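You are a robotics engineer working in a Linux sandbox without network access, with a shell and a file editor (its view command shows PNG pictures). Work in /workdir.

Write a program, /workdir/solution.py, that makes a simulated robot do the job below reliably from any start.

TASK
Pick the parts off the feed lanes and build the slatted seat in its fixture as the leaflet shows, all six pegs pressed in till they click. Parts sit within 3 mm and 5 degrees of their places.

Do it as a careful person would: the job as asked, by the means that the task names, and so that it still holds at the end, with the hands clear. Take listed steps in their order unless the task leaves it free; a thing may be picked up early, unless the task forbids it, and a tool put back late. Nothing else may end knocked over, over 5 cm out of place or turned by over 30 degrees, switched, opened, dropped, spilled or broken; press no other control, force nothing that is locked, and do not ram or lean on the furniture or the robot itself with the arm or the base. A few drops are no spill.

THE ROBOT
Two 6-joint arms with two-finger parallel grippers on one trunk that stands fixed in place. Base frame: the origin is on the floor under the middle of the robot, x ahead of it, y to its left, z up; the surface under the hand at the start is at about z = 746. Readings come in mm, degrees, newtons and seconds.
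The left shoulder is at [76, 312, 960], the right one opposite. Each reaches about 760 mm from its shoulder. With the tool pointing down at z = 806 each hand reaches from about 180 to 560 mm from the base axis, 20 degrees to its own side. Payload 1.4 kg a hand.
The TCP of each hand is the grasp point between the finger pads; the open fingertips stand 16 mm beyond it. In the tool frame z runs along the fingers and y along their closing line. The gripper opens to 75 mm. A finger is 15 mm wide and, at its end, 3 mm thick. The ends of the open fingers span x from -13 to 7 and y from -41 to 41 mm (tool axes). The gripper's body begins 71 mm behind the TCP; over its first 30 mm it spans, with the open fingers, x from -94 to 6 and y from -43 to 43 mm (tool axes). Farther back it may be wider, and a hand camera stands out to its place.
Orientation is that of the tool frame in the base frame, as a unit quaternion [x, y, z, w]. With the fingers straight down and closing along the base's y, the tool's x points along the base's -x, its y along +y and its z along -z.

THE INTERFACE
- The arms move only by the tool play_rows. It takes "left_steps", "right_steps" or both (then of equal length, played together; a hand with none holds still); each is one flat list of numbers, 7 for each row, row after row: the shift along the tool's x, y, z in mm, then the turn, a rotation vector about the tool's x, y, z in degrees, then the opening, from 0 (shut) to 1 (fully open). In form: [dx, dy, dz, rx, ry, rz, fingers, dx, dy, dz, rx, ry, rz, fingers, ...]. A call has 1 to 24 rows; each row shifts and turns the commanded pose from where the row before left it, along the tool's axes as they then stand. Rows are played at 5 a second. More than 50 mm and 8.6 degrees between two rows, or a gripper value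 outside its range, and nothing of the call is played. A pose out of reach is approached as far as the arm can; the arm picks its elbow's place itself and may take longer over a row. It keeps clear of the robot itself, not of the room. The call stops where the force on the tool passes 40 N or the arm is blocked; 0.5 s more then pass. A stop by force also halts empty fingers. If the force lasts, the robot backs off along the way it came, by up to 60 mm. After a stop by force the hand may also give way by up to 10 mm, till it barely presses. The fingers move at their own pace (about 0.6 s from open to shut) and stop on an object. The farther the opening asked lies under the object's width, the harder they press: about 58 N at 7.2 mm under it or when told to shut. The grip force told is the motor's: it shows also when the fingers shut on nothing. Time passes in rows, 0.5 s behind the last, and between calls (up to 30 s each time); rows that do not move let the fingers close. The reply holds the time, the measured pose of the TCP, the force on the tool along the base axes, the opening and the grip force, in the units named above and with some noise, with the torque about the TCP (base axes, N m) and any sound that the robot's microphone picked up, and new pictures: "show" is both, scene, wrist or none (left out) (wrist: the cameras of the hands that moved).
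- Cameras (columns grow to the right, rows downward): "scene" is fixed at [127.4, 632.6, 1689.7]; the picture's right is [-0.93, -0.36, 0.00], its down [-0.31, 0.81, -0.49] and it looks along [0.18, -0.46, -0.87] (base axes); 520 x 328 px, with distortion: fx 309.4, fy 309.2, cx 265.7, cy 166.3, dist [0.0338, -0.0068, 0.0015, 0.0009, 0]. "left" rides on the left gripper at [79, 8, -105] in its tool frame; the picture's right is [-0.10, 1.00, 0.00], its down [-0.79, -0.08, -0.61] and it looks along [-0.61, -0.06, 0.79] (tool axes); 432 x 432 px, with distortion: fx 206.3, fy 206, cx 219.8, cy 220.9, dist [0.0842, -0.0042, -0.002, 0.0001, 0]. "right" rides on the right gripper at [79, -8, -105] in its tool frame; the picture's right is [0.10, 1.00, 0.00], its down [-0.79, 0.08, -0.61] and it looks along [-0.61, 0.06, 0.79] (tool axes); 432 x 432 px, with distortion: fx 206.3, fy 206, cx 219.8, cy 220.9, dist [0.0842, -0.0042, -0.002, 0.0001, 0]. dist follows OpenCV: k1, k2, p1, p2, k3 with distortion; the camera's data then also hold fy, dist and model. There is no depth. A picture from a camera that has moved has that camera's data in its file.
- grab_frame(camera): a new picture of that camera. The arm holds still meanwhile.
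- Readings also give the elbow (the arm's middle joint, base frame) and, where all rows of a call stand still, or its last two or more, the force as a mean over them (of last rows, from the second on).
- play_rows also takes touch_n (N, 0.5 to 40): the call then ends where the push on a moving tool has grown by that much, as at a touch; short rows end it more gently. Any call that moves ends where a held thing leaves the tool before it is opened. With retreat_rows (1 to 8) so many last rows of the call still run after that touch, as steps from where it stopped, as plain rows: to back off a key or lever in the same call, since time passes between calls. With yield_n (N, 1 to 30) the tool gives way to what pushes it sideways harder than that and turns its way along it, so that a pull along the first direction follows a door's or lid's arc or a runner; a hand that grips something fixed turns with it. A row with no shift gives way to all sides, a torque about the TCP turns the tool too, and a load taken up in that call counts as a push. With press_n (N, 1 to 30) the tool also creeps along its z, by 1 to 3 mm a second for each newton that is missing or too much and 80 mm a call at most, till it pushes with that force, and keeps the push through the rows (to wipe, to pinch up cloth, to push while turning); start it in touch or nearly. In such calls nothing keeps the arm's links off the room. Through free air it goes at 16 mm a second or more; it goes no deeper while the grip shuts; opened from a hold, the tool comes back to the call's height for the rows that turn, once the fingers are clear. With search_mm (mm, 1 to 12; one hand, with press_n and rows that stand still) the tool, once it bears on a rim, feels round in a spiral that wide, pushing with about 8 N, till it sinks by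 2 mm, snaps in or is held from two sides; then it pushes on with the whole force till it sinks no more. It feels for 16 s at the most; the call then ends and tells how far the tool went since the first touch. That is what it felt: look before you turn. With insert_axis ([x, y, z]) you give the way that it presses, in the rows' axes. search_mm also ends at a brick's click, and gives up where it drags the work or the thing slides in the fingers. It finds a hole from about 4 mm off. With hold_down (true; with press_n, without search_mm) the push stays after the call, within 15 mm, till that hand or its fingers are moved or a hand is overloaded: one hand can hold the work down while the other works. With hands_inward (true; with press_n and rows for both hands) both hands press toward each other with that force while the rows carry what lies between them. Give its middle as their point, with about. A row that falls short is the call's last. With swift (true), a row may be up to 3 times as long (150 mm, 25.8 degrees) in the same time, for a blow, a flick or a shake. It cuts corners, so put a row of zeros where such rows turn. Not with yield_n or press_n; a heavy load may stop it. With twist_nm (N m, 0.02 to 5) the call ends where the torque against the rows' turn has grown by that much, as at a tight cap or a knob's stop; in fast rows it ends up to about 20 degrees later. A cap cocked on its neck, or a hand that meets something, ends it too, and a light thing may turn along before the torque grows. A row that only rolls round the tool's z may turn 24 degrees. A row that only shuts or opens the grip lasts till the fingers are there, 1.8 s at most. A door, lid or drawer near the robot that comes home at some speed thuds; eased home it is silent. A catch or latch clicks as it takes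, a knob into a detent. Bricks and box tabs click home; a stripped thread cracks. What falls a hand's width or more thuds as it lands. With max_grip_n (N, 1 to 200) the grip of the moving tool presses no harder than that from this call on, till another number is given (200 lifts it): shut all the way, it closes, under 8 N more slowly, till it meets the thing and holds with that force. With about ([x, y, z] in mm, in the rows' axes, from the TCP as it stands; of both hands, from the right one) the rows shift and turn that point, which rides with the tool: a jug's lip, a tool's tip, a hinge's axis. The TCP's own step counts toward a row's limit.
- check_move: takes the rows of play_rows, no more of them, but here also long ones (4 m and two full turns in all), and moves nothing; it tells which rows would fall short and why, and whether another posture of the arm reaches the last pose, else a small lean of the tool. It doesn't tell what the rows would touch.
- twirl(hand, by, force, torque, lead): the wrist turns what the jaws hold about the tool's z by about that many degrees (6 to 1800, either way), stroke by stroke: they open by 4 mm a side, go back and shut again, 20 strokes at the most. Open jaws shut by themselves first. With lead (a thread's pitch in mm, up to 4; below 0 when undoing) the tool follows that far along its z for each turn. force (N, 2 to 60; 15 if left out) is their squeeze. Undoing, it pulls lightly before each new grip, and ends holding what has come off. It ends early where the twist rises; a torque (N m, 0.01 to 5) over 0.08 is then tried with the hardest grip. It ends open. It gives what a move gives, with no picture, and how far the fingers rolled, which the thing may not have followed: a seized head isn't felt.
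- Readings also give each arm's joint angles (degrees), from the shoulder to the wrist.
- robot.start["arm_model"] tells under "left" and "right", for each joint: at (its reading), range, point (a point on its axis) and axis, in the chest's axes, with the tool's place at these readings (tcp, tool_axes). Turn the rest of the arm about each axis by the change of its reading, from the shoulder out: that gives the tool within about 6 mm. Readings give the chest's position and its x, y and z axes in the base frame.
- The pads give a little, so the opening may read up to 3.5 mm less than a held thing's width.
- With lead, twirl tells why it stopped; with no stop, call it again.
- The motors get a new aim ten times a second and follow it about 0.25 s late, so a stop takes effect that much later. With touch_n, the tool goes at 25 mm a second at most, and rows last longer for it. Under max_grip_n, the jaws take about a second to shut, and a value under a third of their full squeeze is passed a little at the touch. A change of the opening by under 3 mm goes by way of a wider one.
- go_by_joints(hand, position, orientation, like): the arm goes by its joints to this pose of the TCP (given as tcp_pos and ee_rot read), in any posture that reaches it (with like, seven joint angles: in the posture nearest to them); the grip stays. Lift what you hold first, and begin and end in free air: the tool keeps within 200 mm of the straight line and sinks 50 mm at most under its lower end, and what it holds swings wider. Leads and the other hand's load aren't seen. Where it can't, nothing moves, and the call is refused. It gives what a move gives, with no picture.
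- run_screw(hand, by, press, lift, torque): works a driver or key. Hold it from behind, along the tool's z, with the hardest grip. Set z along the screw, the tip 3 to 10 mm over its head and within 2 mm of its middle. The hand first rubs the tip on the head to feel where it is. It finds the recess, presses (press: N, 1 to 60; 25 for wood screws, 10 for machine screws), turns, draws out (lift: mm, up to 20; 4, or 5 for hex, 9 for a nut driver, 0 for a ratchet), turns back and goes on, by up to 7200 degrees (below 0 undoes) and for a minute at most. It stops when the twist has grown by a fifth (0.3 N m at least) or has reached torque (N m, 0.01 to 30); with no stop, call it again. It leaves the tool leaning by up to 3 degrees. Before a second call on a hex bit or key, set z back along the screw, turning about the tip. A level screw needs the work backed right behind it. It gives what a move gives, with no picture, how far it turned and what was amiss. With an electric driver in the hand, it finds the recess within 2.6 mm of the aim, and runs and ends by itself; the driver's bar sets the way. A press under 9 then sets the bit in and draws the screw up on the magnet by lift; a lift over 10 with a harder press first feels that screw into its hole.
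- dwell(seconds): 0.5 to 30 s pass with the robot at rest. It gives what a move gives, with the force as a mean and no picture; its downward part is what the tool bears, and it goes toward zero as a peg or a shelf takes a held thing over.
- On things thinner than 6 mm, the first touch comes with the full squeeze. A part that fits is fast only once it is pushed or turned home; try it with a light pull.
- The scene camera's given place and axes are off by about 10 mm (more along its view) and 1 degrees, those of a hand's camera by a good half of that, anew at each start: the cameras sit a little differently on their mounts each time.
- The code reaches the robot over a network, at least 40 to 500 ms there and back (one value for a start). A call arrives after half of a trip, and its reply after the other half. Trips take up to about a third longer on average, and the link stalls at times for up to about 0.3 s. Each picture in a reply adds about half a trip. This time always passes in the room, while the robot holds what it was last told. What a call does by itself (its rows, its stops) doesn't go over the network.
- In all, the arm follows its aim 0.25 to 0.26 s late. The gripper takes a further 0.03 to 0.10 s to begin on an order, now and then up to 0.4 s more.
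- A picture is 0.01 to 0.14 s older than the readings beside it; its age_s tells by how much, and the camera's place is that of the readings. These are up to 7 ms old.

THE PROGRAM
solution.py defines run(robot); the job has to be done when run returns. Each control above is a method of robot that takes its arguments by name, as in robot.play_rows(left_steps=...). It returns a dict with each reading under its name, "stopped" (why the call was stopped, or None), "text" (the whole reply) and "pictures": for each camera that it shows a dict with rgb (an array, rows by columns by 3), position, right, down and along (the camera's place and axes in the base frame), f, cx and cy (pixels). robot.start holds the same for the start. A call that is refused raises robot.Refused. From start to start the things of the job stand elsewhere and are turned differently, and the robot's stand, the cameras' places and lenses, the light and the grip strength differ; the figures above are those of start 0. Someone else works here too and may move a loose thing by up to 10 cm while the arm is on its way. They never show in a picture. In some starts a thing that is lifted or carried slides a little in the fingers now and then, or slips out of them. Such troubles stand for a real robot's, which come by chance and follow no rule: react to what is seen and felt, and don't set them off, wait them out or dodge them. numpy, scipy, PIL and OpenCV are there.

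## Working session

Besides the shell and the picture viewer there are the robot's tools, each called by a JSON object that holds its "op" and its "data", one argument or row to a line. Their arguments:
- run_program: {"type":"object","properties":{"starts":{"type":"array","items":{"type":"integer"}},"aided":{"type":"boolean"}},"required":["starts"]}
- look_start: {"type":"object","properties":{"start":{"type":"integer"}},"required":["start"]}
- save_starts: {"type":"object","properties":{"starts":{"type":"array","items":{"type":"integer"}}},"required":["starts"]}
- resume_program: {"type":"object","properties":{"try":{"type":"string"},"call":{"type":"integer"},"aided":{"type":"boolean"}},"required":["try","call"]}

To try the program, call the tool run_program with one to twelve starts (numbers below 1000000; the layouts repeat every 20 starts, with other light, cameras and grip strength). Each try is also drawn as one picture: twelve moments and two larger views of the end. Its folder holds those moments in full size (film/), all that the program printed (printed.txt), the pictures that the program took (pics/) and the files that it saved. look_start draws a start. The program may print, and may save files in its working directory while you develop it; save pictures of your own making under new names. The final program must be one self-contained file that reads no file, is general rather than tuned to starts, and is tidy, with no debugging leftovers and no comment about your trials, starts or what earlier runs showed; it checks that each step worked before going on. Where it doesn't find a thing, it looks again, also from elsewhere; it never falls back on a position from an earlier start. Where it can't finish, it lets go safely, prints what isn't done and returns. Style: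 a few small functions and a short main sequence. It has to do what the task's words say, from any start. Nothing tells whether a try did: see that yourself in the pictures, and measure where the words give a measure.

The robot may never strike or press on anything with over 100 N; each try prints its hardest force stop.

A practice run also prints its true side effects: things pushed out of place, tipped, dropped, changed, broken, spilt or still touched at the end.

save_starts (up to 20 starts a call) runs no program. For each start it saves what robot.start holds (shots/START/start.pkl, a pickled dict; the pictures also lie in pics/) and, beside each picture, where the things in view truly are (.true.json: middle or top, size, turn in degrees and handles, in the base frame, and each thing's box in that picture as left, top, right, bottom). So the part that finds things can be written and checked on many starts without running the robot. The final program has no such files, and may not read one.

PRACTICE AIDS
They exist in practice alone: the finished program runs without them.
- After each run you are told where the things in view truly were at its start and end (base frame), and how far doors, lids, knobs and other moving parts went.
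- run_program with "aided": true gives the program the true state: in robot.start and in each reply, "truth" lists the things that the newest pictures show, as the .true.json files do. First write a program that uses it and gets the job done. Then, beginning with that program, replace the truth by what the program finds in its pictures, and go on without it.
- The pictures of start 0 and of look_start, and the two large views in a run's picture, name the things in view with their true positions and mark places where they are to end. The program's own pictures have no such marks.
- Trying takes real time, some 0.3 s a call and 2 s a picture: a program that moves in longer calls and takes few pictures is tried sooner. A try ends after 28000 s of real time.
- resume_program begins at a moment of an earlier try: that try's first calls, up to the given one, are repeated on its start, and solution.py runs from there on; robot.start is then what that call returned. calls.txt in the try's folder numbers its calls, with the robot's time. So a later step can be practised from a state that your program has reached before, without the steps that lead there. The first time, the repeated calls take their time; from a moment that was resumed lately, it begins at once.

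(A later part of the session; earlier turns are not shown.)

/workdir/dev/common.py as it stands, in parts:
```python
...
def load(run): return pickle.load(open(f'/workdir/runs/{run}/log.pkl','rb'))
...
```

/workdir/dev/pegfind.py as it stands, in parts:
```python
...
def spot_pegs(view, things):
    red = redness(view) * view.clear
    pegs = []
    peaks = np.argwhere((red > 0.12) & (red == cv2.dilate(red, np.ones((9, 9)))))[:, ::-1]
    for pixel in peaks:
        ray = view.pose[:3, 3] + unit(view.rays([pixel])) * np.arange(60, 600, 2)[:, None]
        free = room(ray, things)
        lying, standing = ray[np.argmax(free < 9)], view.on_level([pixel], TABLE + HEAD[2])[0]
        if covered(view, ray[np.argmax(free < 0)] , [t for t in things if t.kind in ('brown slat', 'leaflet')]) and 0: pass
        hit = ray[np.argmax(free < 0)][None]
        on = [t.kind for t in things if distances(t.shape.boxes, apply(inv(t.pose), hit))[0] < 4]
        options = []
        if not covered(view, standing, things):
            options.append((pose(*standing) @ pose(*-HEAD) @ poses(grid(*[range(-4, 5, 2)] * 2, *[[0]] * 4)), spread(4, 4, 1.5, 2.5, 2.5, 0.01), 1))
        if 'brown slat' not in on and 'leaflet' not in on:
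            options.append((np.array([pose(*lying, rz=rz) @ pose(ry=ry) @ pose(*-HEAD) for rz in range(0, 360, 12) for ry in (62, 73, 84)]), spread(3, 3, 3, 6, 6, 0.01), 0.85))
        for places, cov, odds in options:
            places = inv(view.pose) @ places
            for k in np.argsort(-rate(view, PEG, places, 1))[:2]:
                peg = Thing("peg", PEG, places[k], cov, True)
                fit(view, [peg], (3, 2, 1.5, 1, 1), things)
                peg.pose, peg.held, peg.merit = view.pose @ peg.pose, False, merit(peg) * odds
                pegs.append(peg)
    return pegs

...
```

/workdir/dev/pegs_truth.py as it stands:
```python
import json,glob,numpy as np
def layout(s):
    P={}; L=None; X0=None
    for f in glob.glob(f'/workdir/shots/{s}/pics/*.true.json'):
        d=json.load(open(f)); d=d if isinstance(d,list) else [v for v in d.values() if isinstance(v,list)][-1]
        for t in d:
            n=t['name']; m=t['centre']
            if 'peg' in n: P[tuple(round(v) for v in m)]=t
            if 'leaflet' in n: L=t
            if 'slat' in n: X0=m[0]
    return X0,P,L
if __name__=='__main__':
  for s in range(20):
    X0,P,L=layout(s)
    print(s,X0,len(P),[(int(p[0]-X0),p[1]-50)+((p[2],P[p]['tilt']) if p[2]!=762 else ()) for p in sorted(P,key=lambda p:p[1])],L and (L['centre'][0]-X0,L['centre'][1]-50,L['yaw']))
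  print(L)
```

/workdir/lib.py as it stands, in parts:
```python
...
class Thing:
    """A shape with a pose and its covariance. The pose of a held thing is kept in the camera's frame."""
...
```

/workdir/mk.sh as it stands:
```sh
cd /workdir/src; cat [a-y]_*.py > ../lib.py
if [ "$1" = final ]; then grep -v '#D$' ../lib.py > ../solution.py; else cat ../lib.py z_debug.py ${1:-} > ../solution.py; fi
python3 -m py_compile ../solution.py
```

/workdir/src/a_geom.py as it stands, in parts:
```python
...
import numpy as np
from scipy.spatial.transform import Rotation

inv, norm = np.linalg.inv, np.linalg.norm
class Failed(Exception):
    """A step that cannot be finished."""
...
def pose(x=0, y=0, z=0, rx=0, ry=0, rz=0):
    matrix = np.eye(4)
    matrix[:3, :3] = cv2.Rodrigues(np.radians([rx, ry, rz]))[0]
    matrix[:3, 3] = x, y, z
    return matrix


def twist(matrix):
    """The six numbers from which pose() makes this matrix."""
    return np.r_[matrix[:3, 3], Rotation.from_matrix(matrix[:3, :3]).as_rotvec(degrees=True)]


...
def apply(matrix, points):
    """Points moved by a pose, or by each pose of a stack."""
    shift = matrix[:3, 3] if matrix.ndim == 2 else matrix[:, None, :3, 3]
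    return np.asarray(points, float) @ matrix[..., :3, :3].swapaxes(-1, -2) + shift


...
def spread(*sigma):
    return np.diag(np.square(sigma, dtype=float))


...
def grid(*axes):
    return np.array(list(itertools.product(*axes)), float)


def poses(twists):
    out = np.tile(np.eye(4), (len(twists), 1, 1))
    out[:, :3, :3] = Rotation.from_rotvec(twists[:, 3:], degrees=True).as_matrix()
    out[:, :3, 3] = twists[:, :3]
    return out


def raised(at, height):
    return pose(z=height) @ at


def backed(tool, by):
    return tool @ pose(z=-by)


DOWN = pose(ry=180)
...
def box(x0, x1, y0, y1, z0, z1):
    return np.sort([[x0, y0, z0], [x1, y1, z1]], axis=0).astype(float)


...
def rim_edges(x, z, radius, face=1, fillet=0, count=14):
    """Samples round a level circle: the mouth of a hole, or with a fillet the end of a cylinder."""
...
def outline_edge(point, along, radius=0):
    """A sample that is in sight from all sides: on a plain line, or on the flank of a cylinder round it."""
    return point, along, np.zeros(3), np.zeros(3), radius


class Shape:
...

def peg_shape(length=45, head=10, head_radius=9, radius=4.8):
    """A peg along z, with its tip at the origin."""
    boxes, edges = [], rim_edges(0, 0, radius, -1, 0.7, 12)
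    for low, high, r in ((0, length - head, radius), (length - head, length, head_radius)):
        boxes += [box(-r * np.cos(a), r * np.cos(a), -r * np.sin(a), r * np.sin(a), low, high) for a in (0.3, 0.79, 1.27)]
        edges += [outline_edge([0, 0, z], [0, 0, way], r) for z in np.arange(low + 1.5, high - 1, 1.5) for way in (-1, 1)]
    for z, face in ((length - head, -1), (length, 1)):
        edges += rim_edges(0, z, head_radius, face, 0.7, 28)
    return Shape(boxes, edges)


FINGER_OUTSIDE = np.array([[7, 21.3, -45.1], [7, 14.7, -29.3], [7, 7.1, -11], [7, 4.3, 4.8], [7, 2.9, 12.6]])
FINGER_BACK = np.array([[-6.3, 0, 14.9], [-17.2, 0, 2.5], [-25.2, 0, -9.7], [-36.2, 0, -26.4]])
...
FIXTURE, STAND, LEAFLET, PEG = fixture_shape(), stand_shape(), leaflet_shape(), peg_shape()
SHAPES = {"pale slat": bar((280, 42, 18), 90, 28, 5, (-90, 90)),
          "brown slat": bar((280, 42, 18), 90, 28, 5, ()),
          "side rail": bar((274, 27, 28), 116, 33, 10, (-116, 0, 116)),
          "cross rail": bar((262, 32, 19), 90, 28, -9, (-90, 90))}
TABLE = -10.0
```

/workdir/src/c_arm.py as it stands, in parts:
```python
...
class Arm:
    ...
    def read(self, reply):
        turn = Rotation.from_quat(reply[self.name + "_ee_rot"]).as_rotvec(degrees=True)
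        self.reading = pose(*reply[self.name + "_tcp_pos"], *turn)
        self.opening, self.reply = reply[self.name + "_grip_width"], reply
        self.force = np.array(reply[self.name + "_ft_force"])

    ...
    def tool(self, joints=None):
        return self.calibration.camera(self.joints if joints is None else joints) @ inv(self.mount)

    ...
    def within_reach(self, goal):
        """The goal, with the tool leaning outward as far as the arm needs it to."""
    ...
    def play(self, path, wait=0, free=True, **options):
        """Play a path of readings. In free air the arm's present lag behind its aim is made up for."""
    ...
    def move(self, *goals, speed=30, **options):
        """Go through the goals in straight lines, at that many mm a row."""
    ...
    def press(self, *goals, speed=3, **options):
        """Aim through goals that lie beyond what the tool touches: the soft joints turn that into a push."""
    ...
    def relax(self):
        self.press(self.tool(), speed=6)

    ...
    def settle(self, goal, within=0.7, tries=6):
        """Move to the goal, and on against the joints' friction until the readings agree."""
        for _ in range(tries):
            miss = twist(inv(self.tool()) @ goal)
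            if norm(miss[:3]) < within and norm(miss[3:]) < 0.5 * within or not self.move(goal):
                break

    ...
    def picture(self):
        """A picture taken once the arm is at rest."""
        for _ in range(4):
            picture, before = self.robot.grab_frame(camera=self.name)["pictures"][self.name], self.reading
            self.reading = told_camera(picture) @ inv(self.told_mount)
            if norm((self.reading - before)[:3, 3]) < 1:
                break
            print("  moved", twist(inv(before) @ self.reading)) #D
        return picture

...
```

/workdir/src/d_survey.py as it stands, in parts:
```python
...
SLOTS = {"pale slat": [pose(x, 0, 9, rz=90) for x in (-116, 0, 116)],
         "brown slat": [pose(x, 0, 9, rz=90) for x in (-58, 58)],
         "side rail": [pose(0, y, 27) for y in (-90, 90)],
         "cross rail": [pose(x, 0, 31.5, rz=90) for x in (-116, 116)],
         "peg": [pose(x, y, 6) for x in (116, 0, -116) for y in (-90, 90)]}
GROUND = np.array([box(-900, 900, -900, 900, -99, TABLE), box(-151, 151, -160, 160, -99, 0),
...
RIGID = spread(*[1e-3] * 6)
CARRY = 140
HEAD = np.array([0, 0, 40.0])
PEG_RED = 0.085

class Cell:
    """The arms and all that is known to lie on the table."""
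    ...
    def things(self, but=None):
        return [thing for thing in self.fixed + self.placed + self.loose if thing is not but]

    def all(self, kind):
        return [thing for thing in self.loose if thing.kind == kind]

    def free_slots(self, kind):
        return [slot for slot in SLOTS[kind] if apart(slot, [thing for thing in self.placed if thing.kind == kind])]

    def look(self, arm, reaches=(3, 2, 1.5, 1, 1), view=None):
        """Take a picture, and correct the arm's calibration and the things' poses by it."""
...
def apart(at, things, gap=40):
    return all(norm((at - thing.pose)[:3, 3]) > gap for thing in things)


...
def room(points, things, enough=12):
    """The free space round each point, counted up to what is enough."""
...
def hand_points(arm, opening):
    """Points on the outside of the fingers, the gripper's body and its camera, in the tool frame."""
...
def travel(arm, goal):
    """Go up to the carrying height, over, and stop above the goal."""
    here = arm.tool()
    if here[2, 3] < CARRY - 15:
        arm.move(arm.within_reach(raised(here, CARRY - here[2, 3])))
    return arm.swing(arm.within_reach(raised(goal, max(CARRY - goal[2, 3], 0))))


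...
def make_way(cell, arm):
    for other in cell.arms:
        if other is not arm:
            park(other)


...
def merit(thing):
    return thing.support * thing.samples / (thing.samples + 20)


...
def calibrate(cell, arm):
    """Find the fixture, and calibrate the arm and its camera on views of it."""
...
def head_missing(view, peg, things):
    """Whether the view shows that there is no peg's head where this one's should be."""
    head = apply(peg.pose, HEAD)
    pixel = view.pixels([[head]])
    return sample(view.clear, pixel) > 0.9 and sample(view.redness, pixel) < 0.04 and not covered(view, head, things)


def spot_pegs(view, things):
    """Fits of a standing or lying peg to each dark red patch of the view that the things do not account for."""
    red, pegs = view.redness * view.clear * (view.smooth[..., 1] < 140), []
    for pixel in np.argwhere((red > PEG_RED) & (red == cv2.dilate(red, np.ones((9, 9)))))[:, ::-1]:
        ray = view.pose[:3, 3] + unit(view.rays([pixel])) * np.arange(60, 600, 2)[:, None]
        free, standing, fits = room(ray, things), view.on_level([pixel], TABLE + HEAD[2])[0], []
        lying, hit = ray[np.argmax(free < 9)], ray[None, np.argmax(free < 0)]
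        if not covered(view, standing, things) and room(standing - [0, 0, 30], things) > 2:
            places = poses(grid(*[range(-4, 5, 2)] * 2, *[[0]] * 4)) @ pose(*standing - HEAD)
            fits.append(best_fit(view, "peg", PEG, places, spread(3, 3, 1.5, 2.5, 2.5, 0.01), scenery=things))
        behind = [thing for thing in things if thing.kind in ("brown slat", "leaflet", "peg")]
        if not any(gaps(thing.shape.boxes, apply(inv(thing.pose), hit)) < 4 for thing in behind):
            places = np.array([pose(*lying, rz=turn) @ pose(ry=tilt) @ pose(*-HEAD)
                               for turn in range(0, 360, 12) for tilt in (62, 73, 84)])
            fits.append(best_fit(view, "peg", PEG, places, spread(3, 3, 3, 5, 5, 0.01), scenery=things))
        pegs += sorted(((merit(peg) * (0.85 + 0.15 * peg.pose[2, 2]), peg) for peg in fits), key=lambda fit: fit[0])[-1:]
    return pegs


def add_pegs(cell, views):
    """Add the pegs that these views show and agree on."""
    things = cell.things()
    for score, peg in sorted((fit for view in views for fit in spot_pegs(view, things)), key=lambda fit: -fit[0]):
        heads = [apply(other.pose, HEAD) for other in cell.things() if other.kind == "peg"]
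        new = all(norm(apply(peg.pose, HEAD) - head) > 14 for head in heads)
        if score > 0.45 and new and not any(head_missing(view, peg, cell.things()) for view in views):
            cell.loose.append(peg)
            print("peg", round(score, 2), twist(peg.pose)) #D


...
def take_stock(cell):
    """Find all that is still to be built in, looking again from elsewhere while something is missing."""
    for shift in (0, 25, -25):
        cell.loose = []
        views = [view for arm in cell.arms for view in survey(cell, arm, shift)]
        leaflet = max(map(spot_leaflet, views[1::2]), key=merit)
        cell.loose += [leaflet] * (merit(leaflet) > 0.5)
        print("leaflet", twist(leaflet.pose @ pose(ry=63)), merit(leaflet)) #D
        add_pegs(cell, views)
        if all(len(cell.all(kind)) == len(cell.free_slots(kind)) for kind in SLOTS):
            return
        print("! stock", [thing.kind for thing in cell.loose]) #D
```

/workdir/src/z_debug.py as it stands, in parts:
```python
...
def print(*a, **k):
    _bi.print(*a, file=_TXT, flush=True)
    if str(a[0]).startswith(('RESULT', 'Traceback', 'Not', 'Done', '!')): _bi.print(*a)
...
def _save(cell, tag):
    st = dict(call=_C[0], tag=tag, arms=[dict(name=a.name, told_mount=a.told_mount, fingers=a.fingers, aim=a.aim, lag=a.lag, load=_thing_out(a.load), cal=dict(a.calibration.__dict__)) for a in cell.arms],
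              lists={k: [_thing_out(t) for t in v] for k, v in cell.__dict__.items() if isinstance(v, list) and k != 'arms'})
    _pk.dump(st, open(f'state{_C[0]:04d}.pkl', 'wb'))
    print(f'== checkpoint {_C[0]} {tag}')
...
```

```bash
cd /workdir; python3 - <<'EOF'
a=open('src/a_geom.py').read()
old=a[a.index('def peg_shape'):a.index('FINGER_OUTSIDE =')]
new='''def peg_shape():
    """A peg along z, with the middle of its head at the origin."""
    boxes, edges = [], rim_edges(0, -40, 4.8, -1, 0.7, 12) + rim_edges(0, -5, 9, -1, 0.7, 28) + rim_edges(0, 5, 9, 1, 0.7, 28)
    for low, high, r in ((-40, -5, 4.8), (-5, 5, 9)):
        boxes += [box(-r * np.cos(a), r * np.cos(a), -r * np.sin(a), r * np.sin(a), low, high) for a in (0.3, 0.79, 1.27)]
        edges += [outline_edge([0, 0, z], [0, 0, way], r) for z in np.arange(low + 1.5, high - 1, 1.5) for way in (-1, 1)]
    return Shape(boxes, edges)


'''
a=a.replace(old,new)
open('src/a_geom.py','w').write(a)
d=open('src/d_survey.py').read()
d=d.replace('pose(x, y, 6) for x in (116, 0, -116)','pose(x, y, 46) for x in (116, 0, -116)').replace("HEAD = np.array([0, 0, 40.0])\n","")
d=d.replace("head = apply(peg.pose, HEAD)","head = peg.pose[:3, 3]").replace("TABLE + HEAD[2]","TABLE + 40").replace("pose(*standing - HEAD)","pose(*standing)").replace(" @ pose(ry=tilt) @ pose(*-HEAD)\n                               for"," @ pose(ry=tilt) for")
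d=d.replace('''        heads = [apply(other.pose, HEAD) for other in cell.things() if other.kind == "peg"]
        new = all(norm(apply(peg.pose, HEAD) - head) > 14 for head in heads)
''','''        new = apart(peg.pose, [other for other in cell.things() if other.kind == "peg"], 14)
''')
d=d.replace("        cell.loose += [leaflet] * (merit(leaflet) > 0.5)\n","        if merit(leaflet) > 0.5:\n            cell.loose.append(leaflet)\n")
open('src/d_survey.py','w').write(d)
c=open('src/c_arm.py').read()
c=c.replace("[:3, 3]) < 1:\n                break\n            print(\"  moved\"","[:3, 3]) < 2:\n                break\n            print(\"  moved\"")
open('src/c_arm.py','w').write(c)
EOF
cat > src/e_parts.py <<'EOF'


# ---------------------------------------------------------------- slats and rails

def holding(arm, at):
    """The tool pose that puts the held thing at this pose."""
    return at @ inv(arm.mount @ arm.load.pose)


def check_load(cell, arm):
    """Look, and return where the held thing is."""
    arm.load.cov = arm.load.cov + spread(0.7, 0.3, 0.7, 1, 1, 0.3)
    return cell.look(arm).pose @ arm.load.pose


def way_in(kind, slot, flip=1):
    """How a part gets into its slot: two stages, each a pose to set it down at and the axis to slide it along.

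    A pose is a twist in the slot's frame. The part is tilted so that it cannot slide past its stop.
    """
    lead = [flip, flip, 0] if kind == "side rail" else [-1, flip, 0]
    if kind == "pale slat" and abs(slot[0, 3]) > 100:
        lead[0], stages = np.sign(slot[0, 3]), [((-3, -3.5, 0, 4, 0, 0), 1), ((-3, 5, 0, 2, 2, 0), 0)]
    elif kind == "cross rail":
        stages = [((-3, -3.5, 10, -7, 0, 0), 1), ((-3, 4, 2, 0, -2.5, 0), 0)]
    else:
        stages = [((-3, -3.5, 0, -7, 2, 0), 0), ((4, -3, -5, -7, 0, 0), 1)]
    along, across, _ = slot[:3, :3].T @ lead
    signs = np.array([along, across, 1, across, along, 1])
    return [(start * signs, np.eye(6)[axis] * signs) for start, axis in stages]


def place_slack(arm, kind, slot, grasp):
    return min(arm.slack(raised(at @ grasp, 25)) for at in (slot, slot @ pose(*way_in(kind, slot)[0][0])))


def plan_part(arm, part, slot):
    """The best grasp (in the part's frame) and the way round in the slot, with a score for ease of reach."""
    plans = []
    for turn, offset, pitch in itertools.product((0, 180), (38, 0, -38), (0, 10, -10, 20, -20)):
        grasp = pose(rz=turn) @ pose(-offset, 0, part.shape.size[2] / 2 + 1.5) @ DOWN @ pose(ry=pitch)
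        pick = min(arm.slack(part.pose @ grasp), arm.slack(raised(part.pose @ grasp, 40)), 18)
        for goal in (slot, slot @ pose(rz=180)) if pick > 0 else ():
            slack = min(pick, place_slack(arm, part.kind, goal, grasp))
            plans.append((slack - 0.05 * (38 - offset) - 0.2 * abs(pitch), grasp, goal))
    return max(plans, key=lambda plan: plan[0], default=(-99, None, None))


def next_part(cell, kind):
    """Share out the loose parts of this kind to the free slots, and return the job that is to be done first."""
    parts, slots = cell.all(kind), cell.free_slots(kind)
    jobs = [[max(((*plan_part(arm, part, slot), arm, part) for arm in cell.arms), key=lambda job: job[0])
             for slot in slots] for part in parts]
    shares = ([row[k] for row, k in zip(jobs, order)] for order in itertools.permutations(range(len(slots))))
    share = max(shares, key=lambda share: sum(min(job[0], 0) * 10 + job[0] for job in share))
    print('plan', *[f'{j[0]:.1f} {j[3].name} {twist(j[2]).round()[[0,1,5]]} {twist(j[1]).round()};' for j in share]) #D
    return min(share, key=lambda job: job[4].pose[1, 3])[1:]


def ease_in(cell, arm, part, grasp, opening):
    """Roll and shift the grasp a little, so that the open fingers pass between the part and its neighbours."""
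    changes = grid([0], range(-5, 6), [8], (-9, -6, -3, 0, 3, 6, 9), [0], [0])
    grasps = backed(grasp @ poses(changes), 8)
    free = room(apply(part.pose @ grasps, hand_points(arm, opening)), cell.things(), 5).min(1)
    best = np.argmax(free - abs(changes[:, 1]) / 10 - (changes[:, 3] / 7) ** 2)
    print("ease", changes[best], free[best]) #D
    return grasps[best]


def pick_part(cell, arm, part, grasp):
    opening = part.shape.size[1] + 14
    arm.fingers = opening / 75
    approach = ease_in(cell, arm, part, grasp, opening)
    travel(arm, backed(part.pose @ approach, 50))
    for gap in (60, 26):
        arm.settle(backed(part.pose @ approach, gap), 2, 3)
        part.cov = part.cov + spread(1, 1, 1, 0.5, 0.2, 0.2)
        cell.look(arm)
        approach = ease_in(cell, arm, part, grasp, opening)
    arm.settle(backed(part.pose @ approach, 20), 1)
    arm.settle(part.pose @ approach, 1, 3)
    print("at grasp", twist(inv(part.pose @ approach) @ arm.tool())) #D
    arm.grip(0)
    print("opening", arm.opening) #D
    cell.loose.remove(part)
    held = twist(inv(arm.tool()) @ part.pose @ grasp) * [1, 0, 1, 0, 1, 0]
    arm.load = Thing(part.kind, part.shape, inv(arm.mount) @ pose(*held) @ inv(grasp), spread(2, 1, 2, 3, 2, 1), True)
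    arm.move(raised(arm.tool(), 15), speed=6)
    arm.move(arm.within_reach(raised(arm.tool(), 60)))
    cell.look(arm, (5, 4, 3, 2, 1.5, 1))
    print("in hand", twist(arm.mount @ arm.load.pose @ grasp)) #D


def work_in(cell, arm, slot, flip):
    """Set the held part down beside its place, slide it up against two stops in turn, and press it home."""
    stages, up = way_in(arm.load.kind, slot, flip), np.eye(6)[2]
    at = lambda place: holding(arm, slot @ pose(*place))
    believed = lambda: twist(inv(slot) @ arm.tool() @ arm.mount @ arm.load.pose)
    for height in (50, 28):
        arm.settle(arm.within_reach(at(stages[0][0] + height * up)), 1.5, 3)
        check_load(cell, arm)
    arm.move(at(stages[0][0] + 22 * up))
    arm.settle(at(stages[0][0] + 17 * up), 1, 3)
    print("hover", believed(), stages[0][0]) #D
    for start, way in stages:
        arm.press(at(start))
        here = believed()
        print("down", here, arm.force) #D
        arm.press(*(at(here + way * min(3 * k, 12) + up * (-7, -2)[k % 2]) for k in range(1, 8)))
        print("slid", believed(), arm.force) #D
    arm.press(at(8 * way - 8 * up), at(-16 * up))
    arm.press(*(at(6 * way * side - 16 * up) for side in (1, -1, 1, -1, 0)), speed=6)
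    print("wiggled", believed(), arm.force) #D
    arm.relax()
    miss = twist(inv(slot) @ check_load(cell, arm))
    print("relaxed", miss, arm.force) #D
    return miss[2] < 2.2


def seat_part(cell, arm, slot):
    for flip in (1, -1, 1, -1):
        if work_in(cell, arm, slot, flip):
            break
        print("! retry", arm.load.kind, twist(slot)[:2]) #D
        arm.move(raised(arm.tool(), 30), speed=6)
    now = arm.tool() @ arm.mount @ arm.load.pose
    arm.grip(arm.load.shape.size[1] + 9)
    part, arm.load = Thing(arm.load.kind, arm.load.shape, now, spread(1, 1, 2, 2, 1.5, 0.5)), None
    cell.placed.append(part)
    arm.move(raised(arm.tool(), 20), speed=7)
    arm.move(arm.within_reach(raised(arm.tool(), 70)))
    cell.look(arm)
    print("placed", part.kind, twist(inv(slot) @ part.pose)) #D


def fit_part(cell, kind):
    grasp, slot, arm, part = next_part(cell, kind)
    make_way(cell, arm)
    pick_part(cell, arm, part, grasp)
    travel(arm, holding(arm, slot))
    seat_part(cell, arm, slot)
EOF
cat > src/f_pegs.py <<'EOF'


# ---------------------------------------------------------------- pegs

GRIPS = grid((-45, -35, -25, -10, 0, 10, 20, 30, 35, 40, 45, 50, 55), (0, -15, 15, -30, 30), (0, -3, 3), (9, 12))
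GRIP_POSES = np.array([DOWN @ pose(ry=-lean) @ pose(rx=roll) @ pose(-aside, 0, -depth) for lean, roll, aside, depth in GRIPS])
GRIP_COSTS = (GRIPS[:, 0] / 30) ** 2 + abs(GRIPS[:, 1:] - [0, 0, 9]) @ [1 / 6, 1 / 4, 1 / 3]
TURNS = np.array([pose(rz=turn) for turn in range(0, 360, 10)])
PEG_OPENING = 34


def strain(arm, tools):
    """A cost that grows as these tool poses, or those a little above them, near the ends of the joints' ranges."""
    return 10 * np.exp(-np.maximum(np.minimum(arm.slack(tools), arm.slack(raised(tools, 35))), -9) / 3)


def awkwardness(arm, tools, opening, things):
    """The strain at each of these tool poses, plus a cost that grows as the hand nears one of the things."""
    cost = strain(arm, tools)
    reached = cost < 12
    free = room(apply(tools[reached], hand_points(arm, opening)), things).min(1)
    cost[reached] += 10 * np.exp(-np.maximum(free, -6) / 2.5)
    return np.where(reached, cost, 200)


def plan_peg(cell, arm, peg, goals):
    """For each goal of the peg: the cost of the best grip, the turn about the peg at which to take it, and that grip."""
    to_pick = awkwardness(arm, peg.pose @ TURNS[:, None] @ GRIP_POSES, PEG_OPENING, cell.things(peg))
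    plans = []
    for goal in goals:
        cost = to_pick + GRIP_COSTS + strain(arm, goal @ TURNS[:, None] @ GRIP_POSES).min(0)
        turn, grip = np.unravel_index(cost.argmin(), cost.shape)
        plans.append((cost.min(), arm, peg, TURNS[turn], GRIP_POSES[grip], goal))
    return plans


def next_peg(cell):
    """Share out the loose pegs to the free holes, and return the easiest of those jobs."""
    holes = cell.free_slots("peg")
    jobs = [[min(plans, key=lambda plan: plan[0]) for plans in zip(*(plan_peg(cell, arm, peg, holes) for arm in cell.arms))]
            for peg in cell.all("peg")]
    rows, columns = linear_sum_assignment([[job[0] for job in row] for row in jobs])
    print('plan', *[f'{j[0]:.1f} {j[1].name} {j[2].pose[:2, 3].round()}>{j[5][:2, 3]} t{twist(j[3])[5]:.0f} {twist(inv(DOWN) @ j[4]).round()};' for j in (jobs[r][c] for r, c in zip(rows, columns))]) #D
    return min((jobs[row][column] for row, column in zip(rows, columns)), key=lambda job: job[0])[1:]


def pick_peg(cell, arm, peg, turn, grip):
    peg.pose, arm.fingers = peg.pose @ turn, PEG_OPENING / 75
    travel(arm, peg.pose @ grip)
    for height in (60, 24):
        arm.settle(arm.within_reach(raised(peg.pose @ grip, height)), 2, 3)
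        peg.cov = spread(3, 3, 1.5, 2.5, 2.5, 0.01)
        cell.look(arm, (5, 4, 3, 2, 1.5, 1))
        print("peg at", twist(peg.pose)) #D
    arm.settle(raised(peg.pose @ grip, 18), 1, 3)
    arm.move(raised(peg.pose @ grip, 9), speed=5)
    arm.settle(peg.pose @ grip, 0.8, 4)
    print("at grasp", twist(inv(peg.pose @ grip) @ arm.tool())) #D
    arm.grip(0)
    print("opening", arm.opening) #D
    cell.loose.remove(peg)
    held = inv(arm.tool()) @ peg.pose
    held[1, 3] = 0
    arm.load = Thing("peg", PEG, inv(arm.mount) @ held, spread(1.5, 0.7, 1.5, 3, 4, 0.01), True)
    arm.move(raised(arm.tool(), 15), speed=6)
    arm.move(arm.within_reach(raised(arm.tool(), 75)))
    cell.look(arm, (5, 4, 3, 2, 1.5, 1))
    print("in hand", twist(arm.mount @ arm.load.pose @ grip)) #D


def true_hole(cell, slot):
    """The slot of a peg, moved to where the hole in the uppermost part is seen to be."""
    holes = [apply(part.pose, [x, 0, 0]) for part in cell.placed if part.kind != "peg" for x in part.shape.holes]
    top = max((hole for hole in holes if norm(hole[:2] - slot[:2, 3]) < 10), key=lambda hole: hole[2])
    return pose(*top[:2], slot[2, 3])


def start_peg(cell, arm, slot):
    """Bring the held peg over its hole, and feel it in."""
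    turn = TURNS[awkwardness(arm, holding(arm, raised(slot, 10) @ TURNS), 26, cell.things()).argmin()]
    at = lambda height: holding(arm, raised(true_hole(cell, slot), height) @ turn)
    believed = lambda: twist(inv(true_hole(cell, slot) @ turn) @ arm.tool() @ arm.mount @ arm.load.pose)
    travel(arm, at(70))
    for height in (70, 46):
        arm.settle(at(height), 1.5, 3)
        check_load(cell, arm)
        print("hover", believed(), twist(arm.mount @ arm.load.pose)) #D
    arm.settle(at(41), 0.6, 4)
    check_load(cell, arm)
    arm.settle(at(38), 0.5, 4)
    print("hover", believed(), twist(arm.mount @ arm.load.pose)) #D
    _save(cell, "over hole") #D
    return at, believed


def fit_peg(cell, kind):
    arm, peg, turn, grip, slot = next_peg(cell)
    make_way(cell, arm)
    pick_peg(cell, arm, peg, turn, grip)
    at, believed = start_peg(cell, arm, slot)
    axis = inv(arm.tool())[:3, :3] @ [0, 0, -1]
    arm.play([], wait=2, free=False, press_n=15, search_mm=4, insert_axis=axis.tolist())
    print("searched", believed(), arm.force) #D
    check_load(cell, arm)
    print("seen", believed(), twist(arm.mount @ arm.load.pose)) #D
    raise Failed("test")
EOF
cat > src/y_main.py <<'EOF'


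def assemble(cell):
    for kind, slots in SLOTS.items():
        while cell.free_slots(kind):
            _save(cell, kind) #D
            (fit_peg if kind == "peg" else fit_part)(cell, kind)


def run(robot):
    cell = Cell(robot)
    for arm in cell.arms:
        make_way(cell, arm)
        calibrate(cell, arm)
    take_stock(cell)
    assemble(cell)
EOF
sed -i 's/^from scipy.spatial.transform import Rotation/from scipy.optimize import linear_sum_assignment\nfrom scipy.spatial.transform import Rotation/' src/a_geom.py
sh mk.sh; cat > dev/plan_test.py <<'EOF'
from common import *
from pegs_truth import layout
import time,sys,glob
class R: pass
def fake(s):
    r=R(); r.start=pickle.load(open(f'/workdir/shots/{s}/start.pkl','rb')); cell=Cell(r); X0,P,_=layout(s)
    for a in cell.arms: a.calibration.base=inv(pose(X0,50,750))
    cell.placed=[Thing(k,SHAPES[k],p,RIGID) for k,v in SLOTS.items() for p in v if k!='peg']
    cell.loose=[Thing('peg',PEG,pose(p[0]-X0,p[1]-50,p[2]-750+18),RIGID) for p in P if p[2]>=762]
    LF={2:(300,-57),4:(285,-96),7:(301,18),8:(299,-12),11:(286,41)}
    cell.loose.append(Thing('leaflet',LEAFLET,pose(*LF.get(s,(300,0)),TABLE)@pose(ry=-63),RIGID))
    return cell
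if __name__=='__main__':
  for s in map(int,sys.argv[1:]):
    cell=fake(s); t=time.time(); print(s); next_peg(cell); print(time.time()-t)
EOF
cd dev; python3 plan_test.py 0 11 7 19 10 | tr ';' '\n'
```

```text
0
plan 0.1 left [171. 126.]>[ 0. 90.] t-110 [ 0.  0. -9.  0.  0.  0.]
 0.1 left [239. 234.]>[-116.   90.] t100 [ 0.  0. -9.  0.  0.  0.]
 0.2 left [212. 325.]>[116.  90.] t10 [  2.   0.  -9.   0. -10.   0.]
 0.5 right [ 265. -223.]>[116. -90.] t10 [  3.   0.  -8.   0. -20.   0.]
 0.2 right [ 212. -188.]>[  0. -90.] t0 [  2.   0.  -9.   0. -10.   0.]
 0.2 right [ 225. -229.]>[-116.  -90.] t-80 [ 0.  0. -9.  0.  0.  0.]

10.4167160987854
11
plan 1.5 left [245. 330.]>[116.  90.] t10 [  5.   0.  -7.   0. -35.   0.]
 5.5 right [ 238. -140.]>[116. -90.] t-40 [  6.  -2.  -7. -14. -40.  -5.]
 2.0 right [185. -52.]>[-116.   90.] t0 [  6.   0.  -7.   0. -40.   0.]
 1.1 left [164.  18.]>[-116.  -90.] t0 [  4.   0.  -8.   0. -30.   0.]
 7.0 right [ 301. -235.]>[ 0. 90.] t60 [  7.   2.  -5.  14. -55.   7.]
 1.4 right [ 228. -207.]>[  0. -90.] t0 [  5.   0.  -7.   0. -35.   0.]

5.048966407775879
7
plan 1.4 left [244. 289.]>[-116.  -90.] t0 [  5.   0.  -7.   0. -35.   0.]
 8.6 right [268. -57.]>[ 0. 90.] t30 [ 10.   0.  -7.   0. -55.   0.]
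 2.0 left [266. 135.]>[116.  90.] t0 [  6.   0.  -7.   0. -40.   0.]
 1.5 right [ 246. -241.]>[-116.   90.] t10 [  5.   0.  -7.   0. -35.   0.]
 1.4 right [173. -59.]>[  0. -90.] t30 [  5.   0.  -7.   0. -35.   0.]

3.520855188369751
19
plan 1.1 left [161.  13.]>[  0. -90.] t0 [  4.   0.  -8.   0. -30.   0.]
 4.7 left [194. 181.]>[-116.  -90.] t-20 [  3.  -2.  -8. -15. -20.  -3.]
 0.8 left [161.  67.]>[ 0. 90.] t-20 [  3.   0.  -8.   0. -20.   0.]
 1.5 left [159. -29.]>[116.  90.] t-10 [  4.   0.  -8.   0. -30.   0.]
 2.6 right [ 262. -155.]>[116. -90.] t0 [  6.   0.  -6.   0. -45.   0.]
 1.4 right [ 228. -211.]>[-116.   90.] t0 [  5.   0.  -7.   0. -35.   0.]

7.830587387084961
10
plan 0.1 left [181. 147.]>[ 0. 90.] t-30 [ 0.  0. -9.  0.  0.  0.]
 0.6 right [ 258. -174.]>[116. -90.] t20 [  3.   0.  -8.   0. -20.   0.]
 0.1 left [221. 180.]>[-116.   90.] t-110 [ 0.  0. -9.  0.  0.  0.]
 0.2 right [ 212. -278.]>[  0. -90.] t10 [  2.   0.  -9.   0. -10.   0.]
 3.1 left [194.  40.]>[116.  90.] t0 [  5.   0. -11.   0. -10.   0.]
 0.2 left [166. 107.]>[-116.  -90.] t10 [  2.   0.  -9.   0. -10.   0.]

13.541394710540771
```

{"op": "run_program", "data": {
  "starts": [11],
  "aided": true
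}}

```text
start 11: the program ran to its end; ended at 776 s after 498 calls; force stops 0; side effects: seat peg4 is still touched; picture: runs/015_start11/film.png
truly, at the start (base frame, mm): pale seat slat middle [430.0, 528.0, 791.0], turned 0.0 degrees; brown seat slat middle [430.0, 393.0, 791.0], turned 0.0 degrees; pale seat slat middle [430.0, -209.0, 791.0], turned 0.0 degrees; brown seat slat middle [430.0, -344.0, 791.0], turned 0.0 degrees; pale seat slat middle [430.0, 258.0, 791.0], turned 0.0 degrees; square side rail middle [430.0, 317.0, 789.0], turned 0.0 degrees; square side rail middle [430.0, -150.0, 789.0], turned 0.0 degrees; flat cross rail middle [430.0, 457.0, 788.0], turned 0.0 degrees; flat cross rail middle [430.0, -280.0, 788.0], turned 0.0 degrees; brown peg middle [675.0, 380.0, 762.0], turned 154.0 degrees; brown peg middle [668.0, -90.0, 766.0], turned 99.0 degrees; brown peg middle [615.0, -2.0, 762.0], turned 101.0 degrees; brown peg middle [594.0, 68.0, 762.0], turned -136.0 degrees; brown peg middle [731.0, -185.0, 762.0], turned 63.0 degrees; brown peg middle [658.0, -157.0, 762.0], turned 138.0 degrees
truly, at the end (base frame, mm): pale seat slat middle [430.0, 50.0, 759.0], turned -90.0 degrees; brown seat slat middle [488.0, 50.0, 759.0], turned -90.0 degrees; pale seat slat middle [314.0, 50.0, 759.0], turned 90.0 degrees; brown seat slat middle [372.0, 50.0, 759.0], turned 90.0 degrees; pale seat slat middle [546.0, 50.0, 759.0], turned -90.0 degrees; square side rail middle [430.0, 140.0, 777.0], turned 0.0 degrees; square side rail middle [430.0, -40.0, 777.0], turned 0.0 degrees; flat cross rail middle [546.0, 50.0, 781.0], turned -90.0 degrees; flat cross rail middle [314.0, 50.0, 781.0], turned 90.0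 degrees; brown peg middle [675.0, 380.0, 762.0], turned 154.0 degrees; brown peg middle [668.0, -90.0, 766.0], turned 99.0 degrees; brown peg middle [615.0, -2.0, 762.0], turned 101.0 degrees; brown peg middle [431.0, 141.0, 794.0], turned -126.0 degrees; brown peg middle [731.0, -185.0, 762.0], turned 63.0 degrees; brown peg middle [658.0, -157.0, 762.0], turned 138.0 degrees; leaflet middle [809.0, 95.0, 873.0], turned -87.0 degrees
! retry brown slat [58.  0.]
! retry side rail [ 0. 90.]
Traceback (most recent call last):
  File "solution.py", line 1190, in run
    globals().get('_main', _run)(_Spy(robot))
    ~~~~~~~~~~~~~~~~~~~~~~~~~~~~^^^^^^^^^^^^^
  File "solution.py", line 1143, in run
    assemble(cell)
    ~~~~~~~~^^^^^^
  File "solution.py", line 1134, in assemble
    (fit_peg if kind == "peg" else fit_part)(cell, kind)
    ~~~~~~~~~~~~~~~~~~~~~~~~~~~~~~~~~~~~~~~~^^^^^^^^^^^^
  File "solution.py", line 1127, in fit_peg
    raise Failed("test")
<run_path>.Failed: test
```

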